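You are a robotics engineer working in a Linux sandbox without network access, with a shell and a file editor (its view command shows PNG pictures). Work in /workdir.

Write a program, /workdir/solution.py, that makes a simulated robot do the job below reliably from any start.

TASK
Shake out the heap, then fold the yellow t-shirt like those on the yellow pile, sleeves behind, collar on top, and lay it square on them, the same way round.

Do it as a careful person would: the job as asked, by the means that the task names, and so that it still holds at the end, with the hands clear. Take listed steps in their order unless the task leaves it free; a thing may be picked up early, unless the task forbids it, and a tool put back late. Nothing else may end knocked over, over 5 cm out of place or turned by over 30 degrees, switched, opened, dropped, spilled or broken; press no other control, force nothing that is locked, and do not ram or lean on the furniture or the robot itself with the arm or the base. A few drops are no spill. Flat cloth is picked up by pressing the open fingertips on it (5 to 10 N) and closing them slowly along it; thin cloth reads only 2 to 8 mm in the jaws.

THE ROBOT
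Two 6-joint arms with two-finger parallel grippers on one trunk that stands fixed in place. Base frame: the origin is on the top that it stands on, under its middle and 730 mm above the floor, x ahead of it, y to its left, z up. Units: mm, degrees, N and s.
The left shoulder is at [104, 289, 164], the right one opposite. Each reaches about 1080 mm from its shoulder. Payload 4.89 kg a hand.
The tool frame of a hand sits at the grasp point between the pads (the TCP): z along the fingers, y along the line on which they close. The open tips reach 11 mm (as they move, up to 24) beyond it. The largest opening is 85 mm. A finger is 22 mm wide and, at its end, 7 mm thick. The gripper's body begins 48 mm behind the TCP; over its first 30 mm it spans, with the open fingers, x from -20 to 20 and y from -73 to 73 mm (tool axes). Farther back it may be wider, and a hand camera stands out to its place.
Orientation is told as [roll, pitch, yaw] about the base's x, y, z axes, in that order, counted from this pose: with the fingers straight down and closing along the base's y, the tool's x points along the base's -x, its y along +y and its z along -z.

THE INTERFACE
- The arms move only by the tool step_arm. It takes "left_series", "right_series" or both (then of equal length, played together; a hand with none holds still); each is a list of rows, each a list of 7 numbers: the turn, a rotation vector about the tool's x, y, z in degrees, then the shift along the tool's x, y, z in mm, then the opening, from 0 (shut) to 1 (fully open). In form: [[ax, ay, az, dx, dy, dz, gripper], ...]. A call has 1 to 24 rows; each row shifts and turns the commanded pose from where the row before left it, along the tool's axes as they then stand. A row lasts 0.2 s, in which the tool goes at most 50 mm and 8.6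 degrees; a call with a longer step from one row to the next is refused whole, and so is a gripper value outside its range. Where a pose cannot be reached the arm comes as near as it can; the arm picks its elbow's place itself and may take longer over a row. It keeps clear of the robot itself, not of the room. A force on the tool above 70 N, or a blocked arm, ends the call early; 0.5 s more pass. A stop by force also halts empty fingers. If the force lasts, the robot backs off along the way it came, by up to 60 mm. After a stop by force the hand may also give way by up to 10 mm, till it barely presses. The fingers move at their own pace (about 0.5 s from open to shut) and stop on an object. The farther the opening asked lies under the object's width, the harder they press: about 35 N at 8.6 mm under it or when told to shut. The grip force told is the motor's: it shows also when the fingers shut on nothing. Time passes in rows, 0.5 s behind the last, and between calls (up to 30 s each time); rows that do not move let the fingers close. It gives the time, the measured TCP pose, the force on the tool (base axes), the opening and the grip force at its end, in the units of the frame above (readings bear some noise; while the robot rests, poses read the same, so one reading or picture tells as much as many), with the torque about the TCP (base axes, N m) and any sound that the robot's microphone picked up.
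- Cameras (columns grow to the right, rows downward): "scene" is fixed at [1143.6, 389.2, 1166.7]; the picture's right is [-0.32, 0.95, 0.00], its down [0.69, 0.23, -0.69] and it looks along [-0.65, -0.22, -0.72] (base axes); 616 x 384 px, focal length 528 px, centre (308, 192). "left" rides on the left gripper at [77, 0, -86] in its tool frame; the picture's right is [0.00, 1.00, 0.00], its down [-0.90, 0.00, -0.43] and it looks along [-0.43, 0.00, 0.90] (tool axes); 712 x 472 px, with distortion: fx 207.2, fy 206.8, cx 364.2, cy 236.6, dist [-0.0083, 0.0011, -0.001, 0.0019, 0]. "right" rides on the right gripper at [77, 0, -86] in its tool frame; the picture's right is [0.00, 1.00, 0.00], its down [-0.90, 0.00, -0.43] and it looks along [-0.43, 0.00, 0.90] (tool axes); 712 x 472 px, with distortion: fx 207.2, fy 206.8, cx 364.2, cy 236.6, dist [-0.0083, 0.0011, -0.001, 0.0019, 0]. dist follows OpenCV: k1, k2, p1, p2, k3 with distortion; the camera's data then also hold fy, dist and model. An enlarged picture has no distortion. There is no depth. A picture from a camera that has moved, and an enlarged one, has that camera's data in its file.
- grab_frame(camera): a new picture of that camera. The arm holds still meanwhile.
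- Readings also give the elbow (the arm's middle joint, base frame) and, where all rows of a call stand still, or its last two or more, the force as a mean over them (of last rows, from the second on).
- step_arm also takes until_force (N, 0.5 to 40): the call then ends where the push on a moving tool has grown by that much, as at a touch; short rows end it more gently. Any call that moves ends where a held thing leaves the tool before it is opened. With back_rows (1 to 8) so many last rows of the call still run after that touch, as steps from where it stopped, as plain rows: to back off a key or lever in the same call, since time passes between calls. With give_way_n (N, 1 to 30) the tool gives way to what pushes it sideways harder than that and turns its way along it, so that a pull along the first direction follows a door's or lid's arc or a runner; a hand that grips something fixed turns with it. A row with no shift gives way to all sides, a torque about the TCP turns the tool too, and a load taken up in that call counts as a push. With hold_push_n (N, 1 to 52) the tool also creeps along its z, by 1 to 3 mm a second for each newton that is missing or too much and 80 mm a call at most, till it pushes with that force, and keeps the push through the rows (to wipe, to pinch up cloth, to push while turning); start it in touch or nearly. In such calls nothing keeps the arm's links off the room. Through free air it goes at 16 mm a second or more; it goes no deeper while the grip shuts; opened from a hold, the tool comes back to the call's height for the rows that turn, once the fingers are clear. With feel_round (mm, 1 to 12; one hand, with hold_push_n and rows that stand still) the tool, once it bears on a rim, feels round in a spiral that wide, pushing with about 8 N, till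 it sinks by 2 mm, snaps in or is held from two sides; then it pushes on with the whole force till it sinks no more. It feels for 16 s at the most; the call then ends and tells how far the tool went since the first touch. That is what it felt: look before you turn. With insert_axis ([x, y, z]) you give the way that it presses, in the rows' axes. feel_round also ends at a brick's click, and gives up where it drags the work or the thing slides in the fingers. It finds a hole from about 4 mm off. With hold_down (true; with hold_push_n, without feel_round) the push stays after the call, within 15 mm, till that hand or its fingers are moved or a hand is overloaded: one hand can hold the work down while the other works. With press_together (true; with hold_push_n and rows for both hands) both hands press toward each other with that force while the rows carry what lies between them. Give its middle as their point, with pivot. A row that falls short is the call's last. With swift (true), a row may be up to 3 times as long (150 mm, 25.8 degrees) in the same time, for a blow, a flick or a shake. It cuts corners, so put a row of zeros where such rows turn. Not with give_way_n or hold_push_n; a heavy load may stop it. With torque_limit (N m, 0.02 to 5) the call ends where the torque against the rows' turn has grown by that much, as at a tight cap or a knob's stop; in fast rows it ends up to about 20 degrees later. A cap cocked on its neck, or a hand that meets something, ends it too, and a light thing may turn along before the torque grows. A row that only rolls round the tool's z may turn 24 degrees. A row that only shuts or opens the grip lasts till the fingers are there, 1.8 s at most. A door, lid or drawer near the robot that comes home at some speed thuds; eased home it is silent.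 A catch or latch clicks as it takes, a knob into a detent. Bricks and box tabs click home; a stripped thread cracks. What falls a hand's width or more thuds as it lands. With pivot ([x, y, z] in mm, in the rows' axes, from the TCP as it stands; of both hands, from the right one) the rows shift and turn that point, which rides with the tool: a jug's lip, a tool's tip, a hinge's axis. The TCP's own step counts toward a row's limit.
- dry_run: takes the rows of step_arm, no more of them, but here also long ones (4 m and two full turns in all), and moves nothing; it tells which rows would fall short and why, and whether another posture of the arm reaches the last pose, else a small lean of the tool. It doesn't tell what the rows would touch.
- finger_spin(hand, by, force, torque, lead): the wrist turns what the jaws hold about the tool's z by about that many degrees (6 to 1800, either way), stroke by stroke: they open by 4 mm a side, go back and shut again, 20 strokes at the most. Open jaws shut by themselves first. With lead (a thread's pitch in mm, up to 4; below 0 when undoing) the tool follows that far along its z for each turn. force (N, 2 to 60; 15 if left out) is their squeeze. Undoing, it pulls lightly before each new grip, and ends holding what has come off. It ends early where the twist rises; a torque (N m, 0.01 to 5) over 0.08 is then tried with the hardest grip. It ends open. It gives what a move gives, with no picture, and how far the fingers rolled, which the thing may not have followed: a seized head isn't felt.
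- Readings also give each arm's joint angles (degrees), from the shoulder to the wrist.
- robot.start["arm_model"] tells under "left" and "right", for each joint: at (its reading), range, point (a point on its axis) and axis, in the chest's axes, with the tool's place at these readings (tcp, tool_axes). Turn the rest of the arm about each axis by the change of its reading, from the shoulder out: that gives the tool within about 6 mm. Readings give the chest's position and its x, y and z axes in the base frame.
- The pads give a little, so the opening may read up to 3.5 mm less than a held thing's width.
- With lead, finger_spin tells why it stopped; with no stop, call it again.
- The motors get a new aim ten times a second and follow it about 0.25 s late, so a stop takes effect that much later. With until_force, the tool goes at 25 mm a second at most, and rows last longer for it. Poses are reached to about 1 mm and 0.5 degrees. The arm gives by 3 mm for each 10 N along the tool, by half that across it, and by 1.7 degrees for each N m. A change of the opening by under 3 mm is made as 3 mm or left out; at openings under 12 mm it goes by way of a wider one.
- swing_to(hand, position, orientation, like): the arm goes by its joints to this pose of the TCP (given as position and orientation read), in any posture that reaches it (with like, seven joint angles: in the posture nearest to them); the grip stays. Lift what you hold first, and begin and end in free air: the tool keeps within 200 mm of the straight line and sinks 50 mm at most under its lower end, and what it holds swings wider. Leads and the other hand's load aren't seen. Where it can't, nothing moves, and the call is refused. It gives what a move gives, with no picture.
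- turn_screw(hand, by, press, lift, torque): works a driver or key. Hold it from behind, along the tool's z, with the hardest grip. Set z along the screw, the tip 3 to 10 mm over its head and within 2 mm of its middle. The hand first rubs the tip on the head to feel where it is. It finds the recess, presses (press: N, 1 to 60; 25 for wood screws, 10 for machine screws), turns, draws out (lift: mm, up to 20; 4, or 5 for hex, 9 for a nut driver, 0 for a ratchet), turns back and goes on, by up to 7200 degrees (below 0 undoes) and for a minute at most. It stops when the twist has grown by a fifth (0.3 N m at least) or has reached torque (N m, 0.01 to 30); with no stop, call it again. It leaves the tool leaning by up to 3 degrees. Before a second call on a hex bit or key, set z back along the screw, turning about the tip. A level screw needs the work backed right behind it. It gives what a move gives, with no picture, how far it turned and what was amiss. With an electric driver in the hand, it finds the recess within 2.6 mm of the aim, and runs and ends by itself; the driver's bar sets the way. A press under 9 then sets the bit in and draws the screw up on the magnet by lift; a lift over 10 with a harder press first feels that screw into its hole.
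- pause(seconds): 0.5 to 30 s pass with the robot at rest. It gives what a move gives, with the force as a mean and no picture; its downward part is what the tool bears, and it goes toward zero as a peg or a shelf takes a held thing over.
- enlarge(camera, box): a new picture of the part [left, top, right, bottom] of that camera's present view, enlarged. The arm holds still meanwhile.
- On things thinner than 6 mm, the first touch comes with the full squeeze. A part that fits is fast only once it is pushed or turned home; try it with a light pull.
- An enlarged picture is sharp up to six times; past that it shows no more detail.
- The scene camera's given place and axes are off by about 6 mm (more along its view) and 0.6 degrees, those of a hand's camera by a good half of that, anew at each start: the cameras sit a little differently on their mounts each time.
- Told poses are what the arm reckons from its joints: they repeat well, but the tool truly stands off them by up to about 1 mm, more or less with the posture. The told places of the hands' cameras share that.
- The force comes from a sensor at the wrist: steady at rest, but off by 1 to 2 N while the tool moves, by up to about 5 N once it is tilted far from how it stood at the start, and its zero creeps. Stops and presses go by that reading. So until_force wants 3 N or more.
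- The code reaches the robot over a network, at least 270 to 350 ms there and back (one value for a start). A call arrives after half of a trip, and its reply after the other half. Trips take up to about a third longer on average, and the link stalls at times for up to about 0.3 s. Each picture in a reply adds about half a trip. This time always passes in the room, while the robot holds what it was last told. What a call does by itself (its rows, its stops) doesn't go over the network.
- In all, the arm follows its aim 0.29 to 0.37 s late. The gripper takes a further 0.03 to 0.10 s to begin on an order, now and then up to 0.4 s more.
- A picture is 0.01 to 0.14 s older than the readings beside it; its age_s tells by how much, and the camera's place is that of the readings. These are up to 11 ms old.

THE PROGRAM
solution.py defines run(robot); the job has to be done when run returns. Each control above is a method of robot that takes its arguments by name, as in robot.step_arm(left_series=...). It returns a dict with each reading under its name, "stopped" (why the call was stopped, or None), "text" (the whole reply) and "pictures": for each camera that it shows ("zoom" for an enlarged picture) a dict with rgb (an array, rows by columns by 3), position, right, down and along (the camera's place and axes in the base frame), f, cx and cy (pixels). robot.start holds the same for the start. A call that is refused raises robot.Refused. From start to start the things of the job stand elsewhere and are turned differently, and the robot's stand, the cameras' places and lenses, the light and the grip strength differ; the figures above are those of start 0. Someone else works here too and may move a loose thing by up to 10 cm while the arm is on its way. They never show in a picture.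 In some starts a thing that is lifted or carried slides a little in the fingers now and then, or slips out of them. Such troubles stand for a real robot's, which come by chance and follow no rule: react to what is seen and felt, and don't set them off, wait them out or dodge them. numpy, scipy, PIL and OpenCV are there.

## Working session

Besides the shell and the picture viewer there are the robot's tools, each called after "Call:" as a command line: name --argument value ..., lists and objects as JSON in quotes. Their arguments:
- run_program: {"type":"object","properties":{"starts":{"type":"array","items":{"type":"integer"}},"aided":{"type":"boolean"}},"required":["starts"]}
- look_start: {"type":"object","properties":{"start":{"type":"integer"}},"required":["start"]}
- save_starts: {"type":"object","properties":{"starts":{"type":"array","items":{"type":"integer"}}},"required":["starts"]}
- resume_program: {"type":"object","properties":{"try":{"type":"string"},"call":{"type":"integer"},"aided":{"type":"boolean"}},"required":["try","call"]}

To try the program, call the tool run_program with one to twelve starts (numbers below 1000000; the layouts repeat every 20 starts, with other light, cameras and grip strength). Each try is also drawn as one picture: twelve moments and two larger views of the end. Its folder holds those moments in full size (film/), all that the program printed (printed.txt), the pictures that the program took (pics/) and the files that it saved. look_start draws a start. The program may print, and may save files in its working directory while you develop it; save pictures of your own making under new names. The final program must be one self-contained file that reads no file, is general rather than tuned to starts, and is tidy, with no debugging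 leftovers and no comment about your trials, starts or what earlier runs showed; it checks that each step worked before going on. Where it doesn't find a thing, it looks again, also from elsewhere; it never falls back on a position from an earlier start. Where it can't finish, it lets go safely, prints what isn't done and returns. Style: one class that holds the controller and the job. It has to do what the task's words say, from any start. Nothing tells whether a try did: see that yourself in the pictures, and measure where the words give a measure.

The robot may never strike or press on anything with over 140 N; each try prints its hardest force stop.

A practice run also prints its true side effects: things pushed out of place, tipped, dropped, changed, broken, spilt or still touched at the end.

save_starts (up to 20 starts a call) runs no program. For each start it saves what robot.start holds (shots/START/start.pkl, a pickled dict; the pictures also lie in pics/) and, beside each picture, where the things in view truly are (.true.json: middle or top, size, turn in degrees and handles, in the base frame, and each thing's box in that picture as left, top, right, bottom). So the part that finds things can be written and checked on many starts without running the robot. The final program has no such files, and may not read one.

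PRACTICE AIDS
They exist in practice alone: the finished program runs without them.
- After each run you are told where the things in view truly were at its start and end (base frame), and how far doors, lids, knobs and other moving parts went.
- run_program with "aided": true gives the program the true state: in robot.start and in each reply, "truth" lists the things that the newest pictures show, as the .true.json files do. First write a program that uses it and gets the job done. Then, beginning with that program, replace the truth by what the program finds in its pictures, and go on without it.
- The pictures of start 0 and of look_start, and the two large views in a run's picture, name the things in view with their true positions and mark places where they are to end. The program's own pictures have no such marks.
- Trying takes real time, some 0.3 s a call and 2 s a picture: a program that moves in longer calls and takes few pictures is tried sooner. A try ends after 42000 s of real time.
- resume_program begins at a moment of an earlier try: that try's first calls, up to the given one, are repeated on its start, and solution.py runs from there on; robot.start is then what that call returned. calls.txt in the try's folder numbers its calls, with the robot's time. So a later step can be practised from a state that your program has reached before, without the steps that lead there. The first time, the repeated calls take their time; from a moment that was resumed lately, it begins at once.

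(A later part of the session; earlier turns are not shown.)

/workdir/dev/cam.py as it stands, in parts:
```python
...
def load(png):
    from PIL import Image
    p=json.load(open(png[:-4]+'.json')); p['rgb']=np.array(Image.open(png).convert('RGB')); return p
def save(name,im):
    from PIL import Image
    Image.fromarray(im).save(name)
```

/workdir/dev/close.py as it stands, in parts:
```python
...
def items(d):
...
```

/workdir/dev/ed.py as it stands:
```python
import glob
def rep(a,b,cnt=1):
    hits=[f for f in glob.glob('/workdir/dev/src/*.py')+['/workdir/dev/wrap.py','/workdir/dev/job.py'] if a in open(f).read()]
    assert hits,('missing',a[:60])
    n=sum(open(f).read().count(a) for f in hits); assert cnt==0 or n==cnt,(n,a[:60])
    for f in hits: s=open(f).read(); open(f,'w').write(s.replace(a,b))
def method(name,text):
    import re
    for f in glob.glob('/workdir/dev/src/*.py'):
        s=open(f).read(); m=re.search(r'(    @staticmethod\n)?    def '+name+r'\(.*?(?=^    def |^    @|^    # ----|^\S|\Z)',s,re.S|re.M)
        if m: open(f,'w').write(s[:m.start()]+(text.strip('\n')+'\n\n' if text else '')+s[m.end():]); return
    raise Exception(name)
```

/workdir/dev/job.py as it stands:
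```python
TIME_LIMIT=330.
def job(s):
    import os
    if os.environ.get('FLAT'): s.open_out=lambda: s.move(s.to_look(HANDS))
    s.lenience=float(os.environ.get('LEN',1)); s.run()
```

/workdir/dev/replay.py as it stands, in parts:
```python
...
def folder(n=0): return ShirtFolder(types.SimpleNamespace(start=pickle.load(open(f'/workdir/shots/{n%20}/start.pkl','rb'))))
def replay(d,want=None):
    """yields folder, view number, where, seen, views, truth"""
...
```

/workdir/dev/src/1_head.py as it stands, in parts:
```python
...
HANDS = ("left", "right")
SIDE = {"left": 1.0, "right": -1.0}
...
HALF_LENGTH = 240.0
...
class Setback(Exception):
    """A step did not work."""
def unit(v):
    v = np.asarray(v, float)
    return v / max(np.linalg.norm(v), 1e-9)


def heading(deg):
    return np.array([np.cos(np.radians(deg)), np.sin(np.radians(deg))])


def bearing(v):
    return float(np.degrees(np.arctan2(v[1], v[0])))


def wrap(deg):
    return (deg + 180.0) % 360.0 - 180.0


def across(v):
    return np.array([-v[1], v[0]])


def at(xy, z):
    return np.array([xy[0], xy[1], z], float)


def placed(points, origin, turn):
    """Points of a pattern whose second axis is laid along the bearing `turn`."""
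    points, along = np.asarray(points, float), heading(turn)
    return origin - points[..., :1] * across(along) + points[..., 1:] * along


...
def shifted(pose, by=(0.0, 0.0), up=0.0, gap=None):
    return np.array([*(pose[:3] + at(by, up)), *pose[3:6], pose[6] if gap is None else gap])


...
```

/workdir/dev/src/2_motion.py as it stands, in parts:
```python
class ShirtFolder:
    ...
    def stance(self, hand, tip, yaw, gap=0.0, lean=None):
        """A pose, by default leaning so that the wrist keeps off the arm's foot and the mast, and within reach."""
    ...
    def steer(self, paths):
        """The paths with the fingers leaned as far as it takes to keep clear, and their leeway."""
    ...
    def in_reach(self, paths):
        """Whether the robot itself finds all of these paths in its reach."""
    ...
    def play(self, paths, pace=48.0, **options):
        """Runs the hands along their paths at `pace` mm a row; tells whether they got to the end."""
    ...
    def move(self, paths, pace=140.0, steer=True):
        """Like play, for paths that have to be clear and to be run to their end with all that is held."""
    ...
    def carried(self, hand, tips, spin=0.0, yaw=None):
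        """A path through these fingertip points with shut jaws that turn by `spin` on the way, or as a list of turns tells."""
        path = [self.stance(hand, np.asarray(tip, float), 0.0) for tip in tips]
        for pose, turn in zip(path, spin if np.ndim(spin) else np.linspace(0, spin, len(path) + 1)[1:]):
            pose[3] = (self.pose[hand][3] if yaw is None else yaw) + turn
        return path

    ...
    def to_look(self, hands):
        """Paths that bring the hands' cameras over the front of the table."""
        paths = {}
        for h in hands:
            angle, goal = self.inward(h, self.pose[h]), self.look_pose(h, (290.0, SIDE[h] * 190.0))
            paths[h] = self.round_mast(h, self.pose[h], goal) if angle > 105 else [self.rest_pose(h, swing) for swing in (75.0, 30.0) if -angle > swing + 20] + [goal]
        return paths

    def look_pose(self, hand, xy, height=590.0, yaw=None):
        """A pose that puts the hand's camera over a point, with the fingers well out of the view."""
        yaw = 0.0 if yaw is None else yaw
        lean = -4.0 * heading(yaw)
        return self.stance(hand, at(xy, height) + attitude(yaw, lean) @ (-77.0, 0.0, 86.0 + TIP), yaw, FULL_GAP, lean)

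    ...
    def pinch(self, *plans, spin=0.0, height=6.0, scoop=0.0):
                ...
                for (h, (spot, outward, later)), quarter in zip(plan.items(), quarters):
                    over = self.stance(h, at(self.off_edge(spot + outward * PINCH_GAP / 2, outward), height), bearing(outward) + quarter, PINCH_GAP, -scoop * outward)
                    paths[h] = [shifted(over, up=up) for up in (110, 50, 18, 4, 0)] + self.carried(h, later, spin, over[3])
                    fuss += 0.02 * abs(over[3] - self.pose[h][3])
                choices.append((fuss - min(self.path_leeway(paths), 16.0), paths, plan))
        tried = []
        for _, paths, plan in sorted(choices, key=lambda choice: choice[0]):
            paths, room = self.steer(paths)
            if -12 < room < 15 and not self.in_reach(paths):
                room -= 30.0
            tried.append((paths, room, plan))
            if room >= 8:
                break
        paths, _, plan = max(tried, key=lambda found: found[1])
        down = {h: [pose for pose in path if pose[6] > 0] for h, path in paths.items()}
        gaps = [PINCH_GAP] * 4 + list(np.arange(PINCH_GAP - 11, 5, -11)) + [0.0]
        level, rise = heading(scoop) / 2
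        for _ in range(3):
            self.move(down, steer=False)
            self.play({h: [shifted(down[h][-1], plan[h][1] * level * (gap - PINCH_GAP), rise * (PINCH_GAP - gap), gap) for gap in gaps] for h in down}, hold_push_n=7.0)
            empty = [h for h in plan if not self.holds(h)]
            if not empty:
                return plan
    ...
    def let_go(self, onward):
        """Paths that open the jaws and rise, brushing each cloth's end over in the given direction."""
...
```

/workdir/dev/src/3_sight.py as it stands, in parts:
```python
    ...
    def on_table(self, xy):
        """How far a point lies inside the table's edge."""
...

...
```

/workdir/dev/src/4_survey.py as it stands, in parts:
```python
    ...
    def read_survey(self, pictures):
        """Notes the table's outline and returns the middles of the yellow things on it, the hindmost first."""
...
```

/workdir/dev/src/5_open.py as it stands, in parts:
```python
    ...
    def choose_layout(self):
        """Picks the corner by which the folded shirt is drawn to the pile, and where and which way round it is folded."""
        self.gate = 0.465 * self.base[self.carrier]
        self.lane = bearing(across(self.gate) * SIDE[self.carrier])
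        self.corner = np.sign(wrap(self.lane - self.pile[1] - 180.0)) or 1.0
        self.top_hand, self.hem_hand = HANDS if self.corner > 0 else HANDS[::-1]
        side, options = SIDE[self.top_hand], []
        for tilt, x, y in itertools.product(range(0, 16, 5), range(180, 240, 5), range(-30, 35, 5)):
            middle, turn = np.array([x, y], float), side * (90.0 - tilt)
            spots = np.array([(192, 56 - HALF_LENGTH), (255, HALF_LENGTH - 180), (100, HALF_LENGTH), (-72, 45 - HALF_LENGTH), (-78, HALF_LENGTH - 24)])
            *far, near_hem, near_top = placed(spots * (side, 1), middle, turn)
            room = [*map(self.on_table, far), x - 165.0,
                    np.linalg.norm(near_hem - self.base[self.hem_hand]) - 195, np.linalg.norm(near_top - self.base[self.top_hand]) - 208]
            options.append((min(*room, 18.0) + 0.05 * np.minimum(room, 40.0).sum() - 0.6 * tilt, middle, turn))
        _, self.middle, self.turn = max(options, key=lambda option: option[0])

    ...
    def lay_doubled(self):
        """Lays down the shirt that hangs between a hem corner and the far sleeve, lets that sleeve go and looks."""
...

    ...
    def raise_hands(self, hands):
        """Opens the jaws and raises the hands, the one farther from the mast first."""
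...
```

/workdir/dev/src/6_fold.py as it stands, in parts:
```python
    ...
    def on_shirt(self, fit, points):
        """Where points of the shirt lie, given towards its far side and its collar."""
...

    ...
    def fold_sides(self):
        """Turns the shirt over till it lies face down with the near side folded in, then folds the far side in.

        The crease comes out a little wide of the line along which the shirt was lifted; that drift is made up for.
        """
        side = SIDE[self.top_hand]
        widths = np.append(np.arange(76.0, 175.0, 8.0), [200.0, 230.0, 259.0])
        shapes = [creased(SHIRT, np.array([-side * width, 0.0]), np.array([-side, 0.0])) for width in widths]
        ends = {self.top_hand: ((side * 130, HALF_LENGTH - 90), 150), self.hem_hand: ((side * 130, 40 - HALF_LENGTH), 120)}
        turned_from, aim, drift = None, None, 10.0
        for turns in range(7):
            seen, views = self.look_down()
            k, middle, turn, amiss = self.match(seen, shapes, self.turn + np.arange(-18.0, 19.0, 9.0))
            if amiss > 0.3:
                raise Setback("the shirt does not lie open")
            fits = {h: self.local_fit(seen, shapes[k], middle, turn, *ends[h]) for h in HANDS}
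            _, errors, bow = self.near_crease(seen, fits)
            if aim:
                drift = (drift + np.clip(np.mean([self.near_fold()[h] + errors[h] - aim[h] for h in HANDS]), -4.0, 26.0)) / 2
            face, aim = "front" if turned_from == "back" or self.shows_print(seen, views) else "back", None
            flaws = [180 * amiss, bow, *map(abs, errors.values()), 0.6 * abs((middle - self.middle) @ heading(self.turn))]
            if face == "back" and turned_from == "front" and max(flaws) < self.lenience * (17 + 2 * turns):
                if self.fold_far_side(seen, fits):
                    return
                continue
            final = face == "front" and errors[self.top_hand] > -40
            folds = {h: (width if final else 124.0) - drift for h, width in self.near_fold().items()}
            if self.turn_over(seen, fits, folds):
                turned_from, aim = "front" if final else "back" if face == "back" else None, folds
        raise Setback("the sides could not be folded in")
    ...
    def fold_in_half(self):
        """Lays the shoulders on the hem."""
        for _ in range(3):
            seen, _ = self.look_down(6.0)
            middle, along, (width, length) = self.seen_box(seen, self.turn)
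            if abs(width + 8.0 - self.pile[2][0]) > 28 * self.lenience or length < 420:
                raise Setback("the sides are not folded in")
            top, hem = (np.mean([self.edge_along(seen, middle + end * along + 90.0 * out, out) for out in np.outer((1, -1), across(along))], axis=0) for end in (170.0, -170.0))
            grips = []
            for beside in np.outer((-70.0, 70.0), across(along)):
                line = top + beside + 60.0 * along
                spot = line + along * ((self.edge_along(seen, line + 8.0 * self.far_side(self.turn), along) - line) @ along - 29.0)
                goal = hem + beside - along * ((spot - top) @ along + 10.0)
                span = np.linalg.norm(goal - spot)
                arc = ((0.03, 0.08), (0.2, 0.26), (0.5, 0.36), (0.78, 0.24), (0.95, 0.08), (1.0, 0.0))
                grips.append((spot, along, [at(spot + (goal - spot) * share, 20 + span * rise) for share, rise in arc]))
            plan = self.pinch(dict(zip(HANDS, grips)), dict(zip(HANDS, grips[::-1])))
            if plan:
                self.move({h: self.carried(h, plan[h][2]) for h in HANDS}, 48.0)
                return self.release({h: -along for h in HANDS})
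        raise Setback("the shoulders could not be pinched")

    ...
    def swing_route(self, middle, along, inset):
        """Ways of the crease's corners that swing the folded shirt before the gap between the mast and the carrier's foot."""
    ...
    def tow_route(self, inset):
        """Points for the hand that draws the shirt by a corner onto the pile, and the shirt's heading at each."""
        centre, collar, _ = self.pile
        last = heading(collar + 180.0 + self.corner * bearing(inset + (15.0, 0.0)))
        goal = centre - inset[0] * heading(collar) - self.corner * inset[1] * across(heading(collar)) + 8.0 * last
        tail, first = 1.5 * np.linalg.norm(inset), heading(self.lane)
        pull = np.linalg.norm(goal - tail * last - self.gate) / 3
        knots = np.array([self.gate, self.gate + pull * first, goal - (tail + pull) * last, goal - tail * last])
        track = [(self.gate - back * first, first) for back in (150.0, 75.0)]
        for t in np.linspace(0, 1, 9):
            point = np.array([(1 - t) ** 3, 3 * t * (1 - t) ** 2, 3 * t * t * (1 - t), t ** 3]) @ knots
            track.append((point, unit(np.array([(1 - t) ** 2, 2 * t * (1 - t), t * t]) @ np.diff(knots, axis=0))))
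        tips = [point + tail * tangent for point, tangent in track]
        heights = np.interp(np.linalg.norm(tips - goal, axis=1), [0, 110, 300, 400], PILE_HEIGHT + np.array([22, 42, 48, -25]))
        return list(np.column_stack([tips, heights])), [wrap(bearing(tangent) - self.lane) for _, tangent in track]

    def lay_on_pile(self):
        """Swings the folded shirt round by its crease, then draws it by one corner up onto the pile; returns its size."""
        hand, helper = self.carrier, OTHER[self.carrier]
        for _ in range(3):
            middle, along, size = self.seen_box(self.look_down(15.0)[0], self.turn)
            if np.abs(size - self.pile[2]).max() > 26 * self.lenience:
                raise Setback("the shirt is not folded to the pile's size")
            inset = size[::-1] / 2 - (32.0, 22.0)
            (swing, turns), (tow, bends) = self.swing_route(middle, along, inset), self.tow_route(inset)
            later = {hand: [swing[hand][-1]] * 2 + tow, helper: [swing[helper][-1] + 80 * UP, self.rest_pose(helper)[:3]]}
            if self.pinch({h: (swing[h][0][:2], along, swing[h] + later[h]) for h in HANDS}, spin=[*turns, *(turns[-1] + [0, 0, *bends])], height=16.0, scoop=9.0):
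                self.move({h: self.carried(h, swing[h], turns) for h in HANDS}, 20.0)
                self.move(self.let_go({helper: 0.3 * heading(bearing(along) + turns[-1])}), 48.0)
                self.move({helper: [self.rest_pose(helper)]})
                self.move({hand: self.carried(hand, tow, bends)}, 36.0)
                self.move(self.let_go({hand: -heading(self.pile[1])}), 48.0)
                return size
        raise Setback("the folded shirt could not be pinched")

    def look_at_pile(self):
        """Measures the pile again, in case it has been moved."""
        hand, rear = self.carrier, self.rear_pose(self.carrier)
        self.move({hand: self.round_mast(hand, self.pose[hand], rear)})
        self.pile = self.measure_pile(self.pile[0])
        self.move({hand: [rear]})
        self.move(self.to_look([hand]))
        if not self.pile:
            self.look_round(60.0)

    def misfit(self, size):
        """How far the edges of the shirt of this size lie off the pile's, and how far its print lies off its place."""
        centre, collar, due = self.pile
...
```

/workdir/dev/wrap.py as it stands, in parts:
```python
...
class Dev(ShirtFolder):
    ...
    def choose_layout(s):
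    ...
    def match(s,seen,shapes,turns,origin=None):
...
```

View /workdir/pics/a.png

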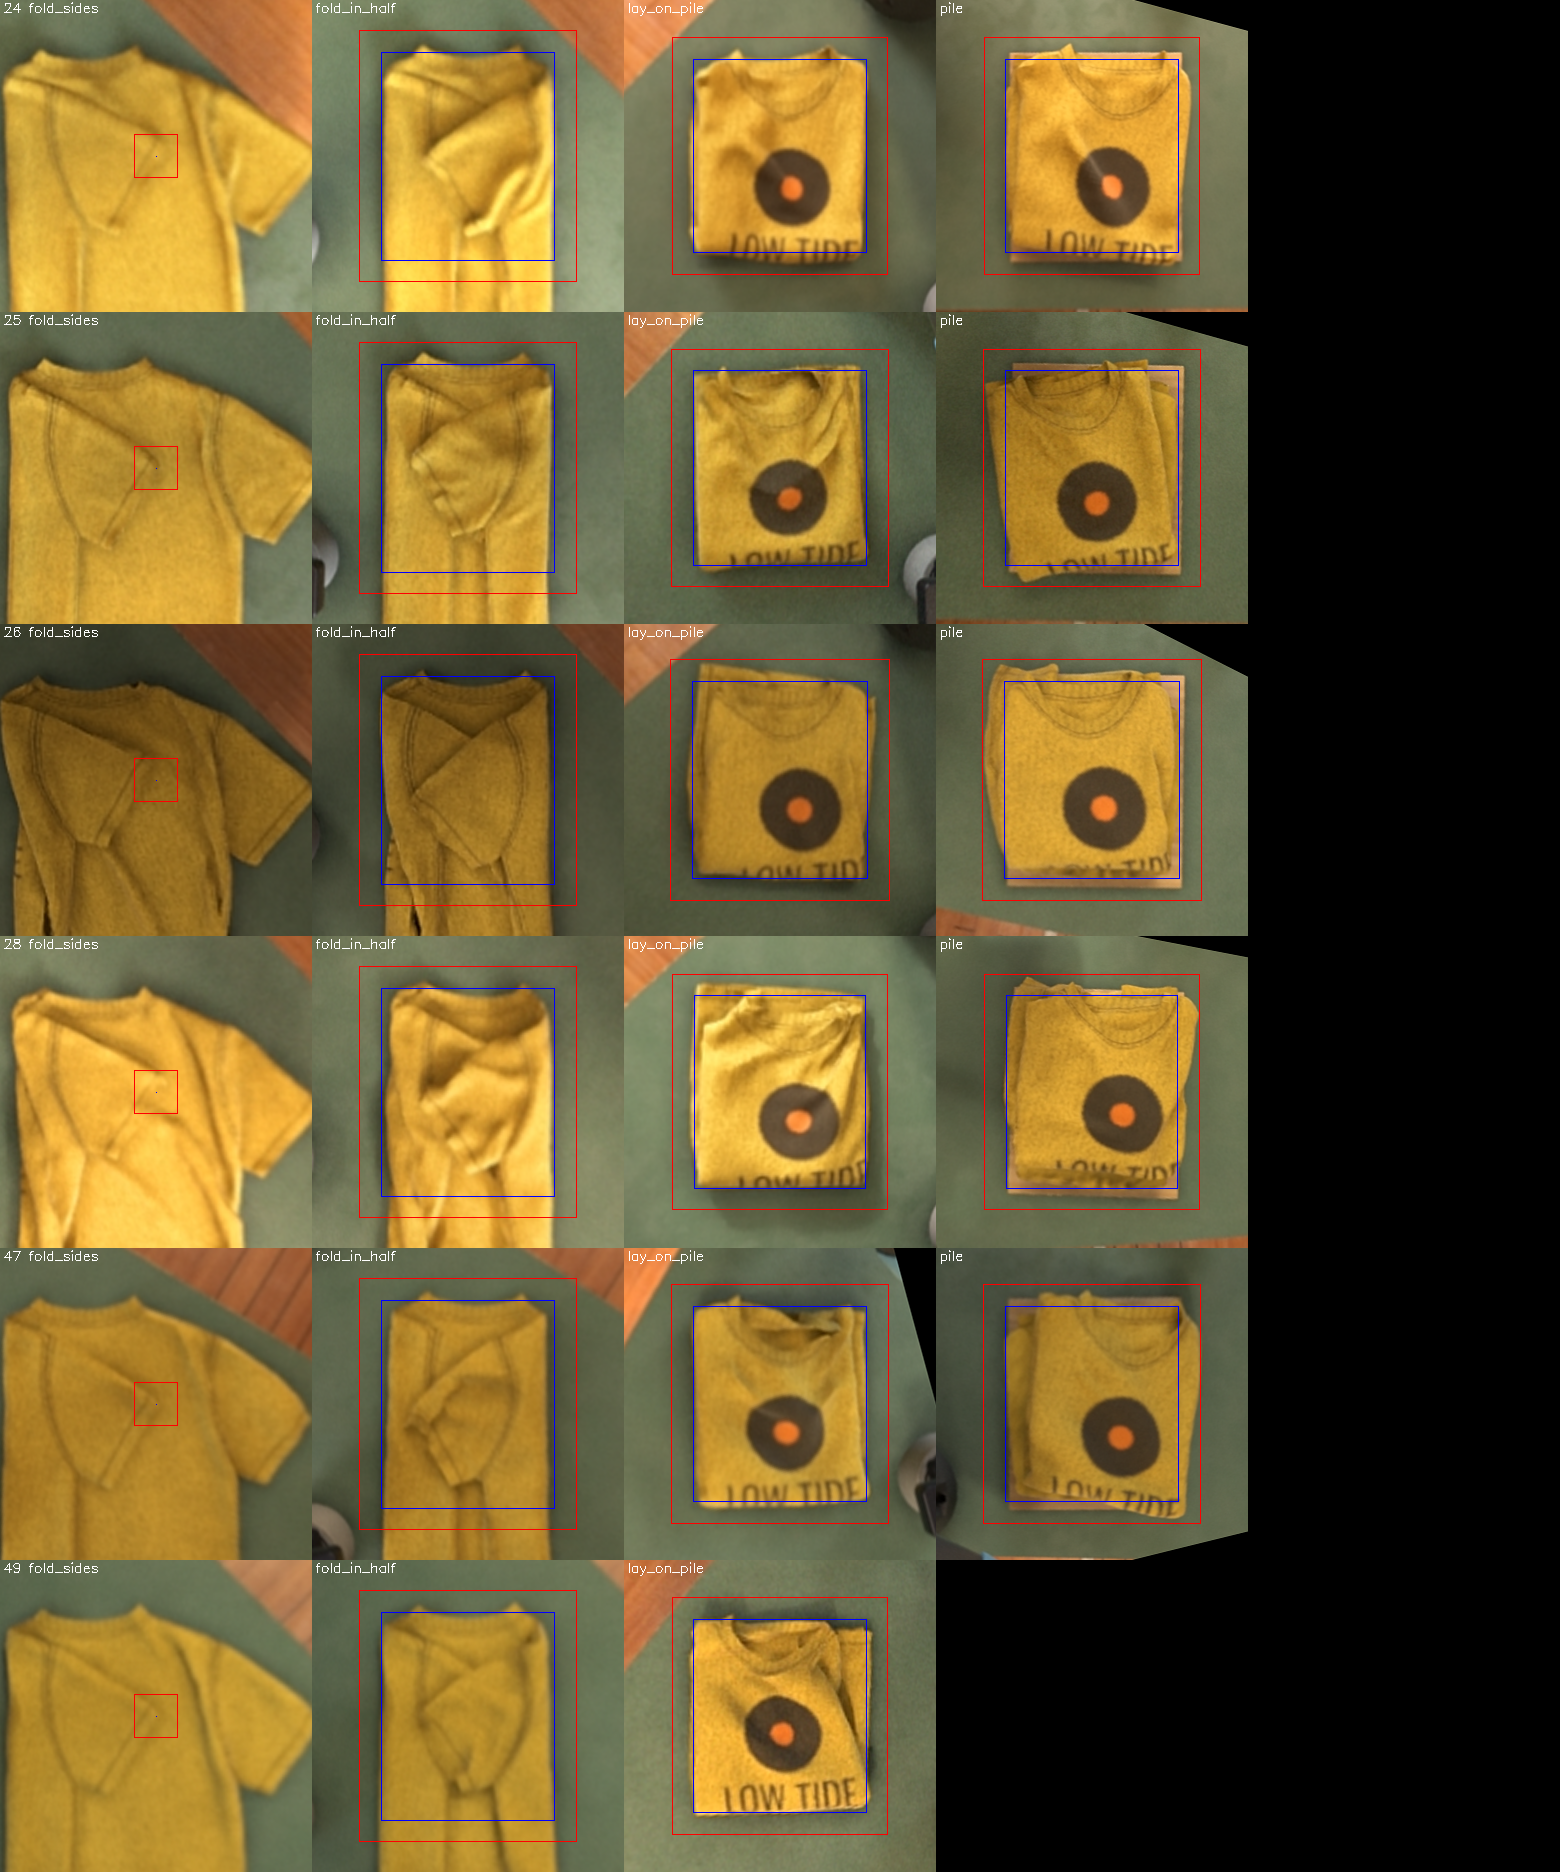

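```bash
cd /workdir; echo 25; grep -A14 "fold_in_half PINCH" runs/022_start25/log.txt | cut -c1-170 | head -14; tail -22 runs/022_start25/log.txt | cut -c1-170; echo 49; grep -B14 -A3 "DETOUR False" runs/022_start49/log.txt | cut -c1-170; echo 47;  grep -A30 "fold_in_half PINCH" runs/022_start47/log.txt | cut -c1-170
```

```text
25
[3074|175.1] fold_in_half PINCH  l[118,197,7,-178,-24,-1] F15 g4.0/7 r[258,193,10,182,-36,-1] F13 g2.9/8
[3242|180.9] fold_in_half   l[124,-240,17,-178,-16,0] F2 g4.0/7 r[265,-226,19,182,-40,-10] F1 g2.9/8
   path fold_in_half (2.66,both arms,{l:[126,-295,50,-178,-16,-1,50] r:[266,-280,53,182,-28,-9,50]}) 0.0s
    dry False
    dry True
[3312|183.1] fold_in_half  SHORT stopped in row 4 (left hand): the arm was blocked (arm near the other arm); the commanded  l[124,-246,16,-178,-16,0] F0 g50.4/0 r[265,-23
   path raise_hands (-5,both arms,{l:[124,-246,16,-178,-16,0,50] r:[265,-233,106,182,-40,-10,50]}) 0.0s
[3355|184.9] raise_hands  SHORT None r[265,-232,63,182,-40,-10] F2 g50.4/0
[3385|186.5] raise_hands  SHORT None l[124,-245,16,-178,-16,0] F1 g50.4/0
[3409|189.3] fold_in_half   l[359,189,475,0,-4,0] F0 g85.1/0 r[359,-190,474,0,-4,0] F1 g85.1/0
[3415|192.3] look_at_pile   r[-143,-211,485,85,0,-4] F1 g85.1/0
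[3418|193.8] measure_pile   r[-455,-127,385,120,3,-3] F1 g85.1/0
[3426|196.0] look_at_pile   r[-144,-212,485,85,-1,-4] F1 g85.1/0
[3437|199.1] look_at_pile   r[359,-190,474,0,-4,0] F1 g85.1/0
    print False 0
    crease {l:4 r:2.00} 6 fits {l:([210,0],94) r:([197,-7],92)}
[7143|426.8] fold_far_side   r[361,-197,2,-89,0,0] F1 g50.0/0 l[442,110,3,-88,0,0] F1 g50.4/0
[7189|430.4] fold_far_side PINCH  r[337,-197,2,-88,0,0] F15 g3.6/14 l[418,109,3,-89,0,0] F8 g3.2/13
[7230|433.3] fold_far_side   l[162,103,14,-89,0,0] F1 g3.2/13 r[260,-201,14,-88,-5,-6] F1 g3.2/13
[7252|435.6] fold_far_side   l[112,101,89,-89,0,0] F1 g50.4/0 r[210,-202,92,-88,-5,-6] F1 g50.4/0
[7255|437.4] fold_far_side   l[358,189,472,0,-4,0] F1 g85.1/0 r[358,-189,472,0,-4,0] F0 g85.1/0
    view 21 fold_in_half #41 #42
    box [195,-10] 92 [191,478]
   path fold_in_half (-19,both arms,{l:[260,220,24,-178,-36,-1,50] r:[119,229,24,2,-24,-1,50]}) 0.2s
   path fold_in_half (-19,both arms,{l:[260,220,24,2,-36,-1,50] r:[119,229,24,2,-24,-1,50]}) 0.2s
   path fold_in_half (-16,both arms,{l:[260,220,56,2,-36,-1,50] r:[119,229,56,182,-12,0,50]}) 0.2s
   path fold_in_half (1.58,both arms,{l:[260,220,24,-178,-36,-1,50] r:[119,229,24,182,-12,0,50]}) 0.2s
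    dry False
   path fold_in_half (-37,left arm,{l:[119,229,40,2,-6,0,50] r:[260,220,40,2,-30,-1,50]}) 0.3s
   path fold_in_half (-22,both arms,{l:[119,229,10,-178,-24,-1,50] r:[260,220,10,2,-36,-1,50]}) 0.2s
   path fold_in_half (-21,left arm,{l:[119,229,76,2,-16,-1,50] r:[260,220,76,182,-32,-1,50]}) 0.3s
   path fold_in_half (-0.32,both arms,{l:[119,229,10,-178,-24,-1,50] r:[260,220,10,182,-36,-1,50]}) 0.3s
    dry False
SETBACK a hand did not arrive
[7269|443.4] raise_hands   l[358,189,479,0,-4,0] F1 g50.4/0
[7271|445.2] raise_hands   r[358,-190,479,0,-4,0] F0 g50.4/0
49
   path lay_on_pile (-88,right joints,{l:[58,181,22,41,0,22,0] r:[430,-420,330,221,-4,-45,0]}) 0.5s
    dry True
[4298|245.4] lay_on_pile   l[169,-37,14,-186,-1,-9] F1 g50.5/0 r[334,-54,14,-6,-37,-5] F4 g50.5/0
[4355|248.2] lay_on_pile PINCH  l[168,-62,10,-186,0,-9] F6 g7.6/27 r[328,-79,14,-6,-37,-5] F4 g8.4/7
[4547|256.2] lay_on_pile   l[58,181,21,-140,0,22] F2 g6.8/26 r[183,288,23,41,-35,-9] F3 g8.1/4
[4605|258.4] lay_on_pile   r[174,298,104,41,-35,-9] F3 g49.7/0
[4693|261.8] lay_on_pile   r[430,-420,329,10,0,0] F1 g85.3/0
[4897|270.4] lay_on_pile   l[-153,636,73,-225,15,30] F2 g6.5/24
   path lay_on_pile (-15,left joints,{l:[-115,677,115,-225,16,30,50] r:[430,-420,330,10,0,0,85]}) 0.0s
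DETOUR left
   path detour (-15,left joints,{l:[-115,677,115,-225,16,30,50] r:[430,-420,330,10,0,0,85]}) 0.0s
   path detour (-15,left joints,{l:[-115,677,115,-225,16,30,50] r:[430,-420,330,10,0,0,85]}) 0.0s
   path detour (-15,left joints,{l:[-115,677,115,-225,16,30,50] r:[430,-420,330,10,0,0,85]}) 0.0s
   path detour (-15,left joints,{l:[-115,677,115,-225,16,30,50] r:[430,-420,330,10,0,0,85]}) 0.0s
DETOUR False
SETBACK a hand did not arrive
[4944|272.4] raise_hands   r[431,-421,337,10,0,0] F1 g50.5/0
[4988|274.4] start_over   r[431,-421,330,10,0,0] F1 g85.3/0 l[-151,638,401,-225,-8,30] F3 g6.5/24
47
[2998|163.3] fold_in_half PINCH  l[159,222,10,-12,-36,8] F11 g3.3/31 r[294,187,10,168,-35,8] F12 g2.3/16
[3172|169.3] fold_in_half   l[69,-204,21,-12,-22,-28] F5 g3.3/32 r[207,-227,18,168,-12,-17] F4 g2.3/16
   path fold_in_half (-12,both arms,{l:[58,-255,86,-12,-28,-27,50] r:[197,-277,81,168,-19,-16,50]}) 0.0s
    dry True
[3249|171.6] fold_in_half  SHORT stopped in row 6 (left hand): the arm was blocked (arm near the other arm); the commanded  l[65,-220,32,-12,-22,-28] F3 g50.5/0 r[202,-24
[3320|174.4] raise_hands   r[203,-244,308,168,-12,-17] F1 g50.2/0
[3356|176.3] raise_hands  SHORT None l[66,-220,94,-12,-22,-28] F2 g50.5/0
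[3363|179.0] fold_in_half   l[359,189,476,0,-4,0] F0 g85.1/0 r[360,-191,475,0,-4,0] F0 g85.1/0
[3370|182.2] look_at_pile   l[-144,211,485,-85,0,4] F0 g85.1/0
[3374|183.8] measure_pile   l[-244,459,386,-120,2,3] F1 g85.1/0
[3383|185.9] look_at_pile   l[-145,212,486,-85,-1,4] F1 g85.1/0
[3392|189.1] look_at_pile   l[359,190,475,0,-4,0] F1 g85.1/0
pile ([-211,520],-134,[200,225]) left
    view 10 lay_on_pile #22 #23
    box [161,-134] 75 [200,229]
    dry True
[3416|194.5] lay_on_pile   l[114,-10,16,-15,-25,-2] F2 g50.5/0 r[265,-50,16,-15,-37,1] F2 g50.2/0
[3509|198.0] lay_on_pile PINCH  l[103,-34,13,-15,-25,-2] F7 g7.6/18 r[251,-74,10,-15,-37,1] F5 g5.9/19
[3766|206.0] lay_on_pile   l[57,182,20,43,11,11] F2 g7.3/17 r[171,288,20,43,-22,1] F2 g5.3/31
[3836|208.7] lay_on_pile   r[160,300,101,43,-40,-16] F3 g50.2/0
[3895|211.0] lay_on_pile   r[428,-418,328,10,0,0] F1 g85.1/0
[4095|219.1] lay_on_pile   l[-211,642,72,-44,11,34] F2 g6.9/16
[4150|222.5] lay_on_pile   l[-176,678,159,-44,2,42] F1 g49.5/0
[4155|224.5] misfit   l[-246,460,304,-120,2,4] F1 g85.1/0
result (21,33)
    pic misfit #24
SETBACK the shirt lies up to 33 mm off square on the pile
[4160|226.9] raise_hands   r[429,-419,337,10,0,0] F1 g50.2/0
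[4165|229.7] raise_hands   l[-246,460,313,-120,2,3] F0 g50.5/0
[4172|233.8] start_over   l[359,190,472,0,-4,0] F1 g85.1/0 r[358,-190,474,0,-4,0] F0 g85.1/0
[4182|238.1] fetch   r[429,-420,329,10,0,0] F1 g85.1/0 l[-143,211,484,-85,0,4] F1 g85.1/0
```

```bash
cd /workdir/dev; python3 - <<'E'
import re,glob
from PIL import Image
ims=[]
for d in ['022_start26','022_start28','020_start22','019_start12']:
    L=open(f'/workdir/runs/{d}/log.txt').read().split('result')[0]
    ks=[int(k) for k in re.findall(r'view (\d+) fold_(?:sides|in_half)',L)][:3]
    ims+=[Image.open(f'/workdir/runs/{d}/view{k:02d}.png').crop((40,90,400,340)) for k in ks]
S=Image.new('RGB',(360*3,250*4))
for i,a in enumerate(ims): S.paste(a,(i%3*360,i//3*250))
S.save('/workdir/pics/a.png')
E
```

```text
(no output)
```

View /workdir/pics/a.png

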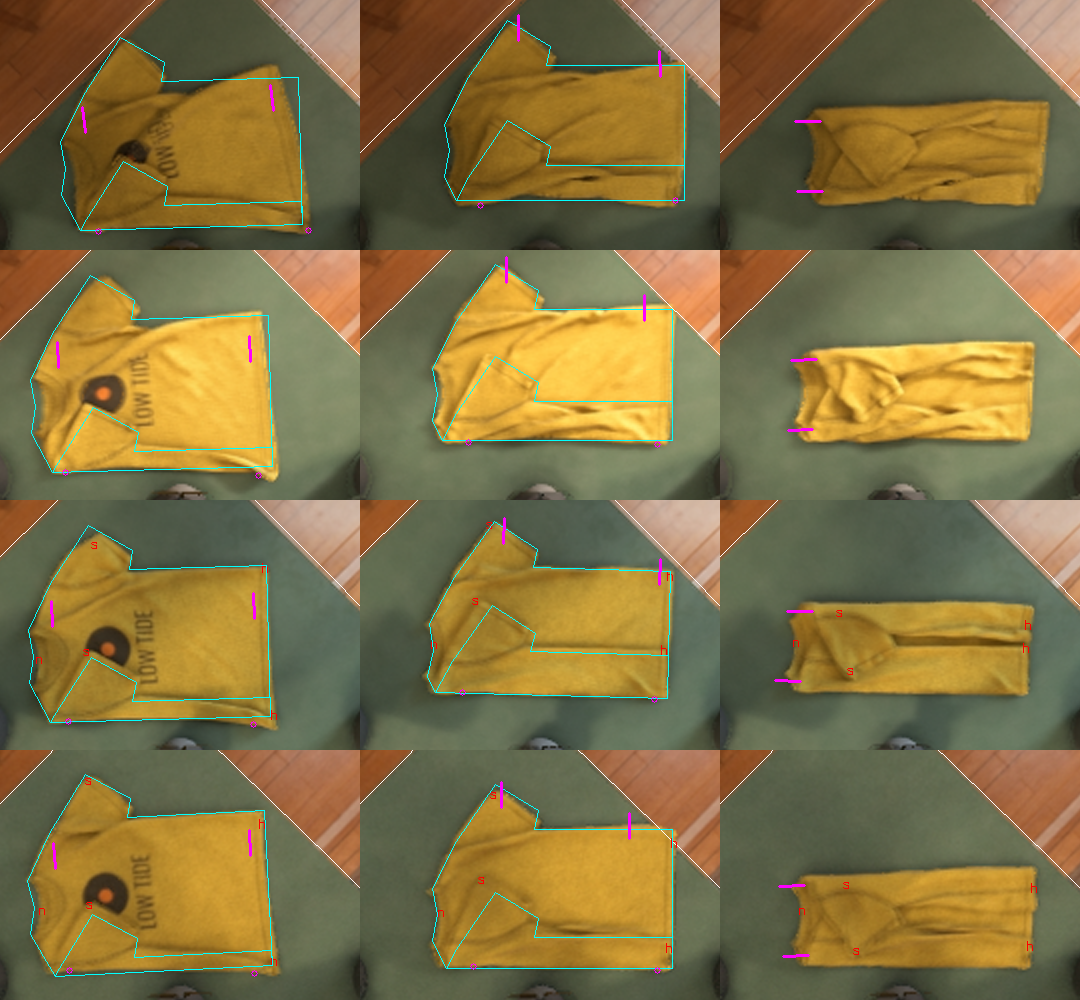

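```bash
cd /workdir/dev; cat > /tmp/hf.py <<'E'
exec(open('/workdir/dev/replay.py').read())
from multiprocessing import Pool
def job(a):
    x,y,turn,half=a; F=folder(0); res=[]
    along=heading(turn); m=np.array([x,y],float); grips=[]
    for beside in np.outer((-half,half),across(along)):
        spot=m+beside+along*(236-29); goal=m+beside-along*(236-29-10); span=np.linalg.norm(goal-spot)
        arc = ((0.03, 0.08), (0.2, 0.26), (0.5, 0.36), (0.78, 0.24), (0.95, 0.08), (1.0, 0.0))
        grips.append((spot, along, [at(spot + (goal - spot) * share, 20 + span * rise) for share, rise in arc]+[at(goal-50*along,22),at(goal-50*along,100)]))
    for plan in (dict(zip(HANDS,grips)),dict(zip(HANDS,grips[::-1]))):
        best=-99
        for qs in itertools.product((-90.,90.),repeat=2):
            F.pose={h:F.look_pose(h,(290.,SIDE[h]*190.)) for h in HANDS}; paths={}
            for (h,(spot,o,later)),q in zip(plan.items(),qs):
                over=F.stance(h,at(spot+o*25,6),bearing(o)+q,50.,0*o); paths[h]=[shifted(over,up=u) for u in (110,50,18,4,0)]+F.carried(h,later,0.,over[3])
            best=max(best,F.steer(paths)[1])
        res.append(round(best))
    return res
xs=(185,200,215,230,245,260); ys=(20,0,-20,-40,-60)
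with Pool(6) as p:
  for turn,half in((90,70.),(78,70.),(90,80.)):
    print('turn',turn,'half',half,'   (left far, left near)')
    R=p.map(job,[(x,y,turn,half) for y in ys for x in xs])
    for i,y in enumerate(ys): print(y,R[i*6:i*6+6])
E
nproc; time python3 /tmp/hf.py; grep -h "^layout" ../runs/022*/log.txt | uniq
```

```text
2
turn 90 half 70.0    (left far, left near)
20 [[-7, -25], [-3, -2], [7, -2], [7, 12], [9, 12], [11, 15]]
0 [[-2, -2], [8, 1], [14, 13], [13, 12], [17, 14], [20, 20]]
-20 [[9, 8], [14, 13], [15, 11], [15, 14], [17, 15], [16, 16]]
-40 [[14, 14], [16, 13], [18, 19], [15, 15], [15, 18], [20, 15]]
-60 [[17, 7], [17, 17], [19, 12], [17, 17], [26, 19], [20, 17]]
turn 78 half 70.0    (left far, left near)
20 [[4, 15], [13, 16], [17, 15], [15, 14], [17, 17], [16, 15]]
0 [[12, 16], [17, 21], [18, 20], [17, 15], [14, 22], [14, 18]]
-20 [[17, 2], [22, 11], [19, 14], [15, 16], [15, 14], [15, 15]]
-40 [[15, -1], [17, 4], [19, 11], [19, 12], [15, 22], [19, 19]]
-60 [[21, -18], [18, -9], [15, -6], [16, 13], [18, 13], [18, 17]]
turn 90 half 80.0    (left far, left near)
20 [[-12, -29], [-3, -22], [7, 2], [10, 13], [9, 16], [16, 26]]
0 [[-4, -9], [9, -1], [14, 15], [13, 18], [13, 23], [16, 19]]
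-20 [[13, 15], [14, 16], [16, 16], [17, 15], [19, 23], [18, 21]]
-40 [[15, 13], [14, 16], [17, 17], [21, 16], [15, 16], [17, 21]]
-60 [[15, 9], [22, 15], [20, 17], [17, 14], [24, 18], [22, 20]]
layout [220,-30] 90
layout [195,-15] 90
layout [220,-30] 90
layout [230,-10] 90
layout [180,-5] 75
layout [220,-10] 90
real	1m31.675s
user	2m35.789s
sys	0m22.950s
```

```bash
cd /workdir/dev; cat > tract.py <<'E'
exec(open('/workdir/dev/replay.py').read())
obs={'020_start20':1,'020_start21':-2,'020_start22':4,'020_start23':1.5,'022_start24':-1.5,'022_start25':6,'022_start26':4,'022_start28':-2,'019_start12':1.5,'019_start6':4,'019_start13':5,'020_start27':-7,'022_start47':-6}
def sim(F,inset,L):
    tow,b=F.tow_route(inset); sw,_=F.swing_route(np.array([220.,-150]),heading(90),inset)
    P=np.array([sw[F.carrier][-1]]+tow)[:,:2]; tail=P[0]-L*heading(F.lane)
    for a,c in zip(P,P[1:]):
        for p in np.linspace(a,c,40): tail=p-L*unit(p-tail)
    last=F.pile[1]+180+F.corner*bearing(inset+(15.,0))
    return wrap(bearing(P[-1]-tail)-last),b[-1],b[-3]-b[-1],np.linalg.norm(np.diff(P,axis=0),axis=1).sum()
if __name__=='__main__':
  for d,o in obs.items():
    log=open(f'/workdir/runs/{d}/log.txt').read().split('result')[0]; F=folder(int(d.split('start')[-1]))
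    m=re.findall(r'pile \((\[.*?\]),(.*?),(\[.*?\])\) (\w+)',log)[-1]; F.pile=(np.array(eval(m[0]),float),float(m[1]),np.array(eval(m[2]),float)); F.carrier=m[3]
    F.gate = 0.465 * F.base[F.carrier]; F.lane = bearing(across(F.gate) * SIDE[F.carrier]); F.corner=1.
    size=np.array(eval(re.findall(r'box \S+ \S+ (\S+)',log)[-1]),float); inset=size[::-1]/2-(32.,22.)
    print(d[-7:],F.pile[0],F.pile[1],size,'obs',o,'pred',[round(sim(F,inset,L)[0],1) for L in(110,140,170,200,240)],np.round(sim(F,inset,170)[1:]),round(bearing(inset+(15,0))))
E
python3 tract.py
```

```text
start20 [-460. -293.] -44.0 [197. 231.] obs 1 pred [-6.7, -2.7, 0.4, 2.7, 5.1] [-14.  19. 681.] 38
start21 [-461. -295.] -45.0 [207. 233.] obs -2 pred [-7.4, -3.4, -0.2, 2.2, 4.6] [-14.  19. 684.] 39
start22 [-332. -176.] -41.0 [189. 230.] obs 4 pred [-0.9, -0.6, -0.1, 0.5, 1.2] [-13.  -0. 519.] 36
start23 [-380. -149.] -52.0 [199. 233.] obs 1.5 pred [-3.1, -1.6, -0.2, 1.2, 2.8] [-22.   4. 575.] 38
start24 [-452. -292.] -45.0 [200. 238.] obs -1.5 pred [-8.1, -3.6, -0.2, 2.5, 5.2] [-16.  20. 680.] 37
start25 [-420. -187.] -44.0 [194. 230.] obs 6 pred [-2.0, -1.0, 0.0, 0.9, 2.0] [-15.   4. 606.] 37
start26 [-439. -287.] -33.0 [209. 232.] obs 4 pred [-2.6, -1.2, -0.1, 0.6, 1.2] [ -1.   6. 635.] 40
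start28 [-362. -208.] -49.0 [204. 224.] obs -2 pred [-4.9, -2.2, 0.0, 1.8, 3.7] [-17.  10. 556.] 40
start12 [-371. -138.] -54.0 [203. 231.] obs 1.5 pred [-2.9, -1.6, -0.2, 1.1, 2.7] [-23.   3. 569.] 39
_start6 [-441. -290.] -33.0 [203. 237.] obs 4 pred [-3.4, -1.5, -0.2, 0.8, 1.7] [ -3.   8. 640.] 38
start13 [-438. -278.] -44.0 [213. 233.] obs 5 pred [-6.7, -3.1, -0.5, 1.6, 3.6] [-12.  15. 650.] 40
start27 [-210.  515.] -133.0 [213. 233.] obs -7 pred [-15.1, -8.0, -1.4, 4.6, 11.9] [-85.  28. 684.] 40
start47 [-211.  520.] -134.0 [200. 229.] obs -6 pred [-13.5, -6.2, 0.5, 6.7, 14.2] [-87.  29. 687.] 39
```

```bash
cd /workdir/dev; cat > /tmp/e.py <<'E'
import sys; sys.path.insert(0,'/workdir/dev')
from ed import *
rep('''        last = heading(collar + 180.0 + self.corner * bearing(inset + (15.0, 0.0)))''','''        last = heading(collar + 180.0 + self.corner * bearing(inset + (36.0, 0.0)))''')
rep('''tail, first = 1.5 * np.linalg.norm(inset), heading''','''tail, first = 1.04 * np.linalg.norm(inset), heading''')
rep('''and the shirt's heading at each."""
        centre''','''and the shirt's heading at each.

        The shirt follows like a trailer, its weight nearer the collar; the hand leads so that its middle runs on a smooth curve.
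        """
        centre''')
rep('''            if -12 < room < 15 and not self.in_reach(paths):
                room -= 30.0
            tried.append((paths, room, plan))
            if room >= 8:
                break
        paths, _, plan = max(tried, key=lambda found: found[1])
''','''            reached = room >= 15 or room > -12 and self.in_reach(paths)
            tried.append(((reached, room), paths, plan))
            if reached and room >= 11:
                break
        _, paths, plan = max(tried, key=lambda found: found[0])
''')
rep('''                grips.append((spot, along, [at(spot + (goal - spot) * share, 20 + span * rise) for share, rise in arc]))''','''                way = [at(spot + (goal - spot) * share, 20 + span * rise) for share, rise in arc]
                grips.append((spot, along, way + [at(goal - 40.0 * along, z) for z in (22.0, 100.0)]))''')
rep('''                self.move({h: self.carried(h, plan[h][2]) for h in HANDS}, 48.0)
''','''                self.move({h: self.carried(h, plan[h][2][:len(arc)]) for h in HANDS}, 48.0)
''')
method('release','''
    def step_off(self, onward):
        """Lets go, brushing the cloth's ends over as far as the arms have room for that."""
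        for share in (1.0, 0.5, 0.0):
            paths, room = self.steer(self.let_go({h: share * direction for h, direction in onward.items()}))
            if room > 15 or room > 0 and self.in_reach(paths):
                break
        if not self.play(paths):
            self.raise_hands(onward)

    def release(self, onward):
        """Lets go and brings the cameras back over the table."""
        self.step_off(onward)
        self.move(self.to_look(HANDS))
''')
rep('''                self.move(self.let_go({helper: 0.3 * heading(bearing(along) + turns[-1])}), 48.0)''','''                self.step_off({helper: 0.3 * heading(bearing(along) + turns[-1])})''')
rep('''                self.move(self.let_go({hand: -heading(self.pile[1])}), 48.0)''','''                self.step_off({hand: -heading(self.pile[1])})''')
rep('''(-72, 45 - HALF_LENGTH), (-78, HALF_LENGTH - 24)])
            *far, near_hem, near_top = placed(spots * (side, 1), middle, turn)
            room = [*map(self.on_table, far), x - 165.0,
                    np.linalg.norm(near_hem - self.base[self.hem_hand]) - 195, np.linalg.norm(near_top - self.base[self.top_hand]) - 208]''','''(-72, 45 - HALF_LENGTH), (-70, HALF_LENGTH - 8)])
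            *far, near_hem, near_top = placed(spots * (side, 1), middle, turn)
            room = [*map(self.on_table, far), x - 165.0, np.linalg.norm(near_hem - self.base[self.hem_hand]) - 195, near_top @ (1.0, -0.75 * side) + 40]''')
rep('''            if face == "back" and turned_from == "front" and max(flaws)''','''            if face == "back" and turned_from == "front" and turns > 1 and max(flaws)''')
rep('''        The crease comes out a little wide''','''        It takes two turns at least to smooth both layers. The crease comes out a little wide''')
rep(''' of the line along which the shirt was lifted; that drift is made up for.''','''
        of the line along which the shirt was lifted; that drift is made up for.''')
rep('''        if not self.pile:
            raise Setback("the pile is not in view")
''','''        if not self.pile:
            raise Setback("the pile is not in view")
        under = placed(list(itertools.product((-100.0, 100.0), repeat=2)), *self.pile[:2])
        self.table = cv2.convexHull(np.float32([*self.table, *under]))[:, 0].astype(float)
''')
E
python3 /tmp/e.py; sed -i 's/bearing(inset+(15.,0))/bearing(inset+(39.,0))/; s/for L in(110,140,170,200,240)/for L in(115,)/' tract.py; python3 tract.py | cut -c1-90 | tail -5
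cat > /tmp/lay.py <<'E'
exec(open('/workdir/dev/replay.py').read())
for d in sorted(glob.glob('/workdir/runs/019*')+glob.glob('/workdir/runs/02[02]*')):
    n=int(d.split('start')[-1]); F=folder(n); pics=[f for f in sorted(glob.glob(d+'/pics/*.png')) if not f.split('/')[-1].startswith('000') and 'scene' not in f]
    log=open(d+'/log.txt').read(); F.read_survey([load(f) for f in pics[:4]]); m=re.search(r'pile \((\[.*?\]),(.*?),(\[.*?\])\) (\w+) (.*)',log)
    F.pile=(np.array(eval(m[1]),float),float(m[2]),np.array(eval(m[3]),float)); F.carrier=m[4]; F.choose_layout()
    print(n,m[5],re.search('layout.*',log)[0],'->',F.middle,F.turn,'hem pinch',round(F.on_table(F.on_shirt((F.middle,F.turn),(192,-184)))),'cuff',round(F.on_table(F.on_shirt((F.middle,F.turn),(255,60)))),'pile',round(F.on_table(F.pile[0])))
E
python3 /tmp/lay.py
python3 - <<'E'
import re,glob
from PIL import Image,ImageDraw
ims=[]
for d in ['022_start28','022_start49','022_start26','020_start22','022_start25']:
    L=open(f'/workdir/runs/{d}/log.txt').read()
    for w,k,m in re.findall(r'width (\d+)\n(?:.*\n){1,5}?    view (\d+) lay_doubled.*\n(    match.*)?',L):
        a=Image.open(f'/workdir/runs/{d}/view{int(k):02d}.png').crop((30,50,410,340)).resize((260,198)); ImageDraw.Draw(a).text((2,2),f'{d[-2:]} v{k} w{w} {m[10:]}'); ims.append(a)
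S=Image.new('RGB',(260*6,198*-(-len(ims)//6)))
for i,a in enumerate(ims): S.paste(a,(i%6*260,i//6*198))
S.save('/workdir/pics/a.png')
E
```

```text
start12 [-371. -138.] -54.0 [203. 231.] obs 1.5 pred [0.5] [-28.   8. 577.] 39
_start6 [-441. -290.] -33.0 [203. 237.] obs 4 pred [0.5] [ -8.  13. 650.] 38
start13 [-438. -278.] -44.0 [213. 233.] obs 5 pred [0.1] [-17.  19. 656.] 40
start27 [-210.  515.] -133.0 [213. 233.] obs -7 pred [-0.5] [-90.  28. 651.] 40
start47 [-211.  520.] -134.0 [200. 229.] obs -6 pred [0.9] [-93.  29. 656.] 39
12 edges 776 604 layout [185,-15] 90 -> [225.  25.] 85.0 hem pinch 18 cuff 123 pile 208
13 edges 568 672 layout [210,-25] 90 -> [215. -25.] 90.0 hem pinch 38 cuff 42 pile 221
14 edges 568 612 layout [190,-15] 90 -> [190. -10.] 80.0 hem pinch 25 cuff 77 pile 212
15 edges 560 672 layout [210,-25] 90 -> [210. -25.] 90.0 hem pinch 39 cuff 40 pile 208
6 edges 584 692 layout [220,-30] 90 -> [225. -25.] 90.0 hem pinch 45 cuff 49 pile 216
7 edges 612 576 layout [185,-5] 75 -> [190.   5.] 75.0 hem pinch 18 cuff 86 pile 31
20 edges 564 676 layout [210,-25] 90 -> [215. -25.] 90.0 hem pinch 41 cuff 40 pile 214
21 edges 564 668 layout [210,-25] 90 -> [210. -25.] 90.0 hem pinch 39 cuff 45 pile 211
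22 edges 772 672 layout [230,-10] 90 -> [235. -10.] 90.0 hem pinch 35 cuff 158 pile 222
23 edges 784 640 layout [205,-15] 90 -> [235.  15.] 90.0 hem pinch 20 cuff 141 pile 203
27 edges 796 624 layout [180,-15] 90 -> [220.  30.] 80.0 hem pinch 20 cuff 59 pile 65
29 edges 776 780 layout [235,-20] 90 -> [235. -15.] 90.0 hem pinch 49 cuff 102 pile 60
24 edges 564 680 layout [220,-30] 90 -> [220. -30.] 90.0 hem pinch 37 cuff 41 pile 212
25 edges 708 624 layout [195,-15] 90 -> [235.  30.] 85.0 hem pinch 21 cuff 103 pile 210
26 edges 576 684 layout [220,-30] 90 -> [225. -25.] 90.0 hem pinch 41 cuff 41 pile 213
28 edges 704 672 layout [230,-10] 90 -> [235. -10.] 90.0 hem pinch 34 cuff 113 pile 208
47 edges 596 568 layout [180,-5] 75 -> [185.  15.] 75.0 hem pinch 20 cuff 85 pile 22
49 edges 660 636 layout [220,-10] 90 -> [235.   5.] 90.0 hem pinch 21 cuff 74 pile 49
```

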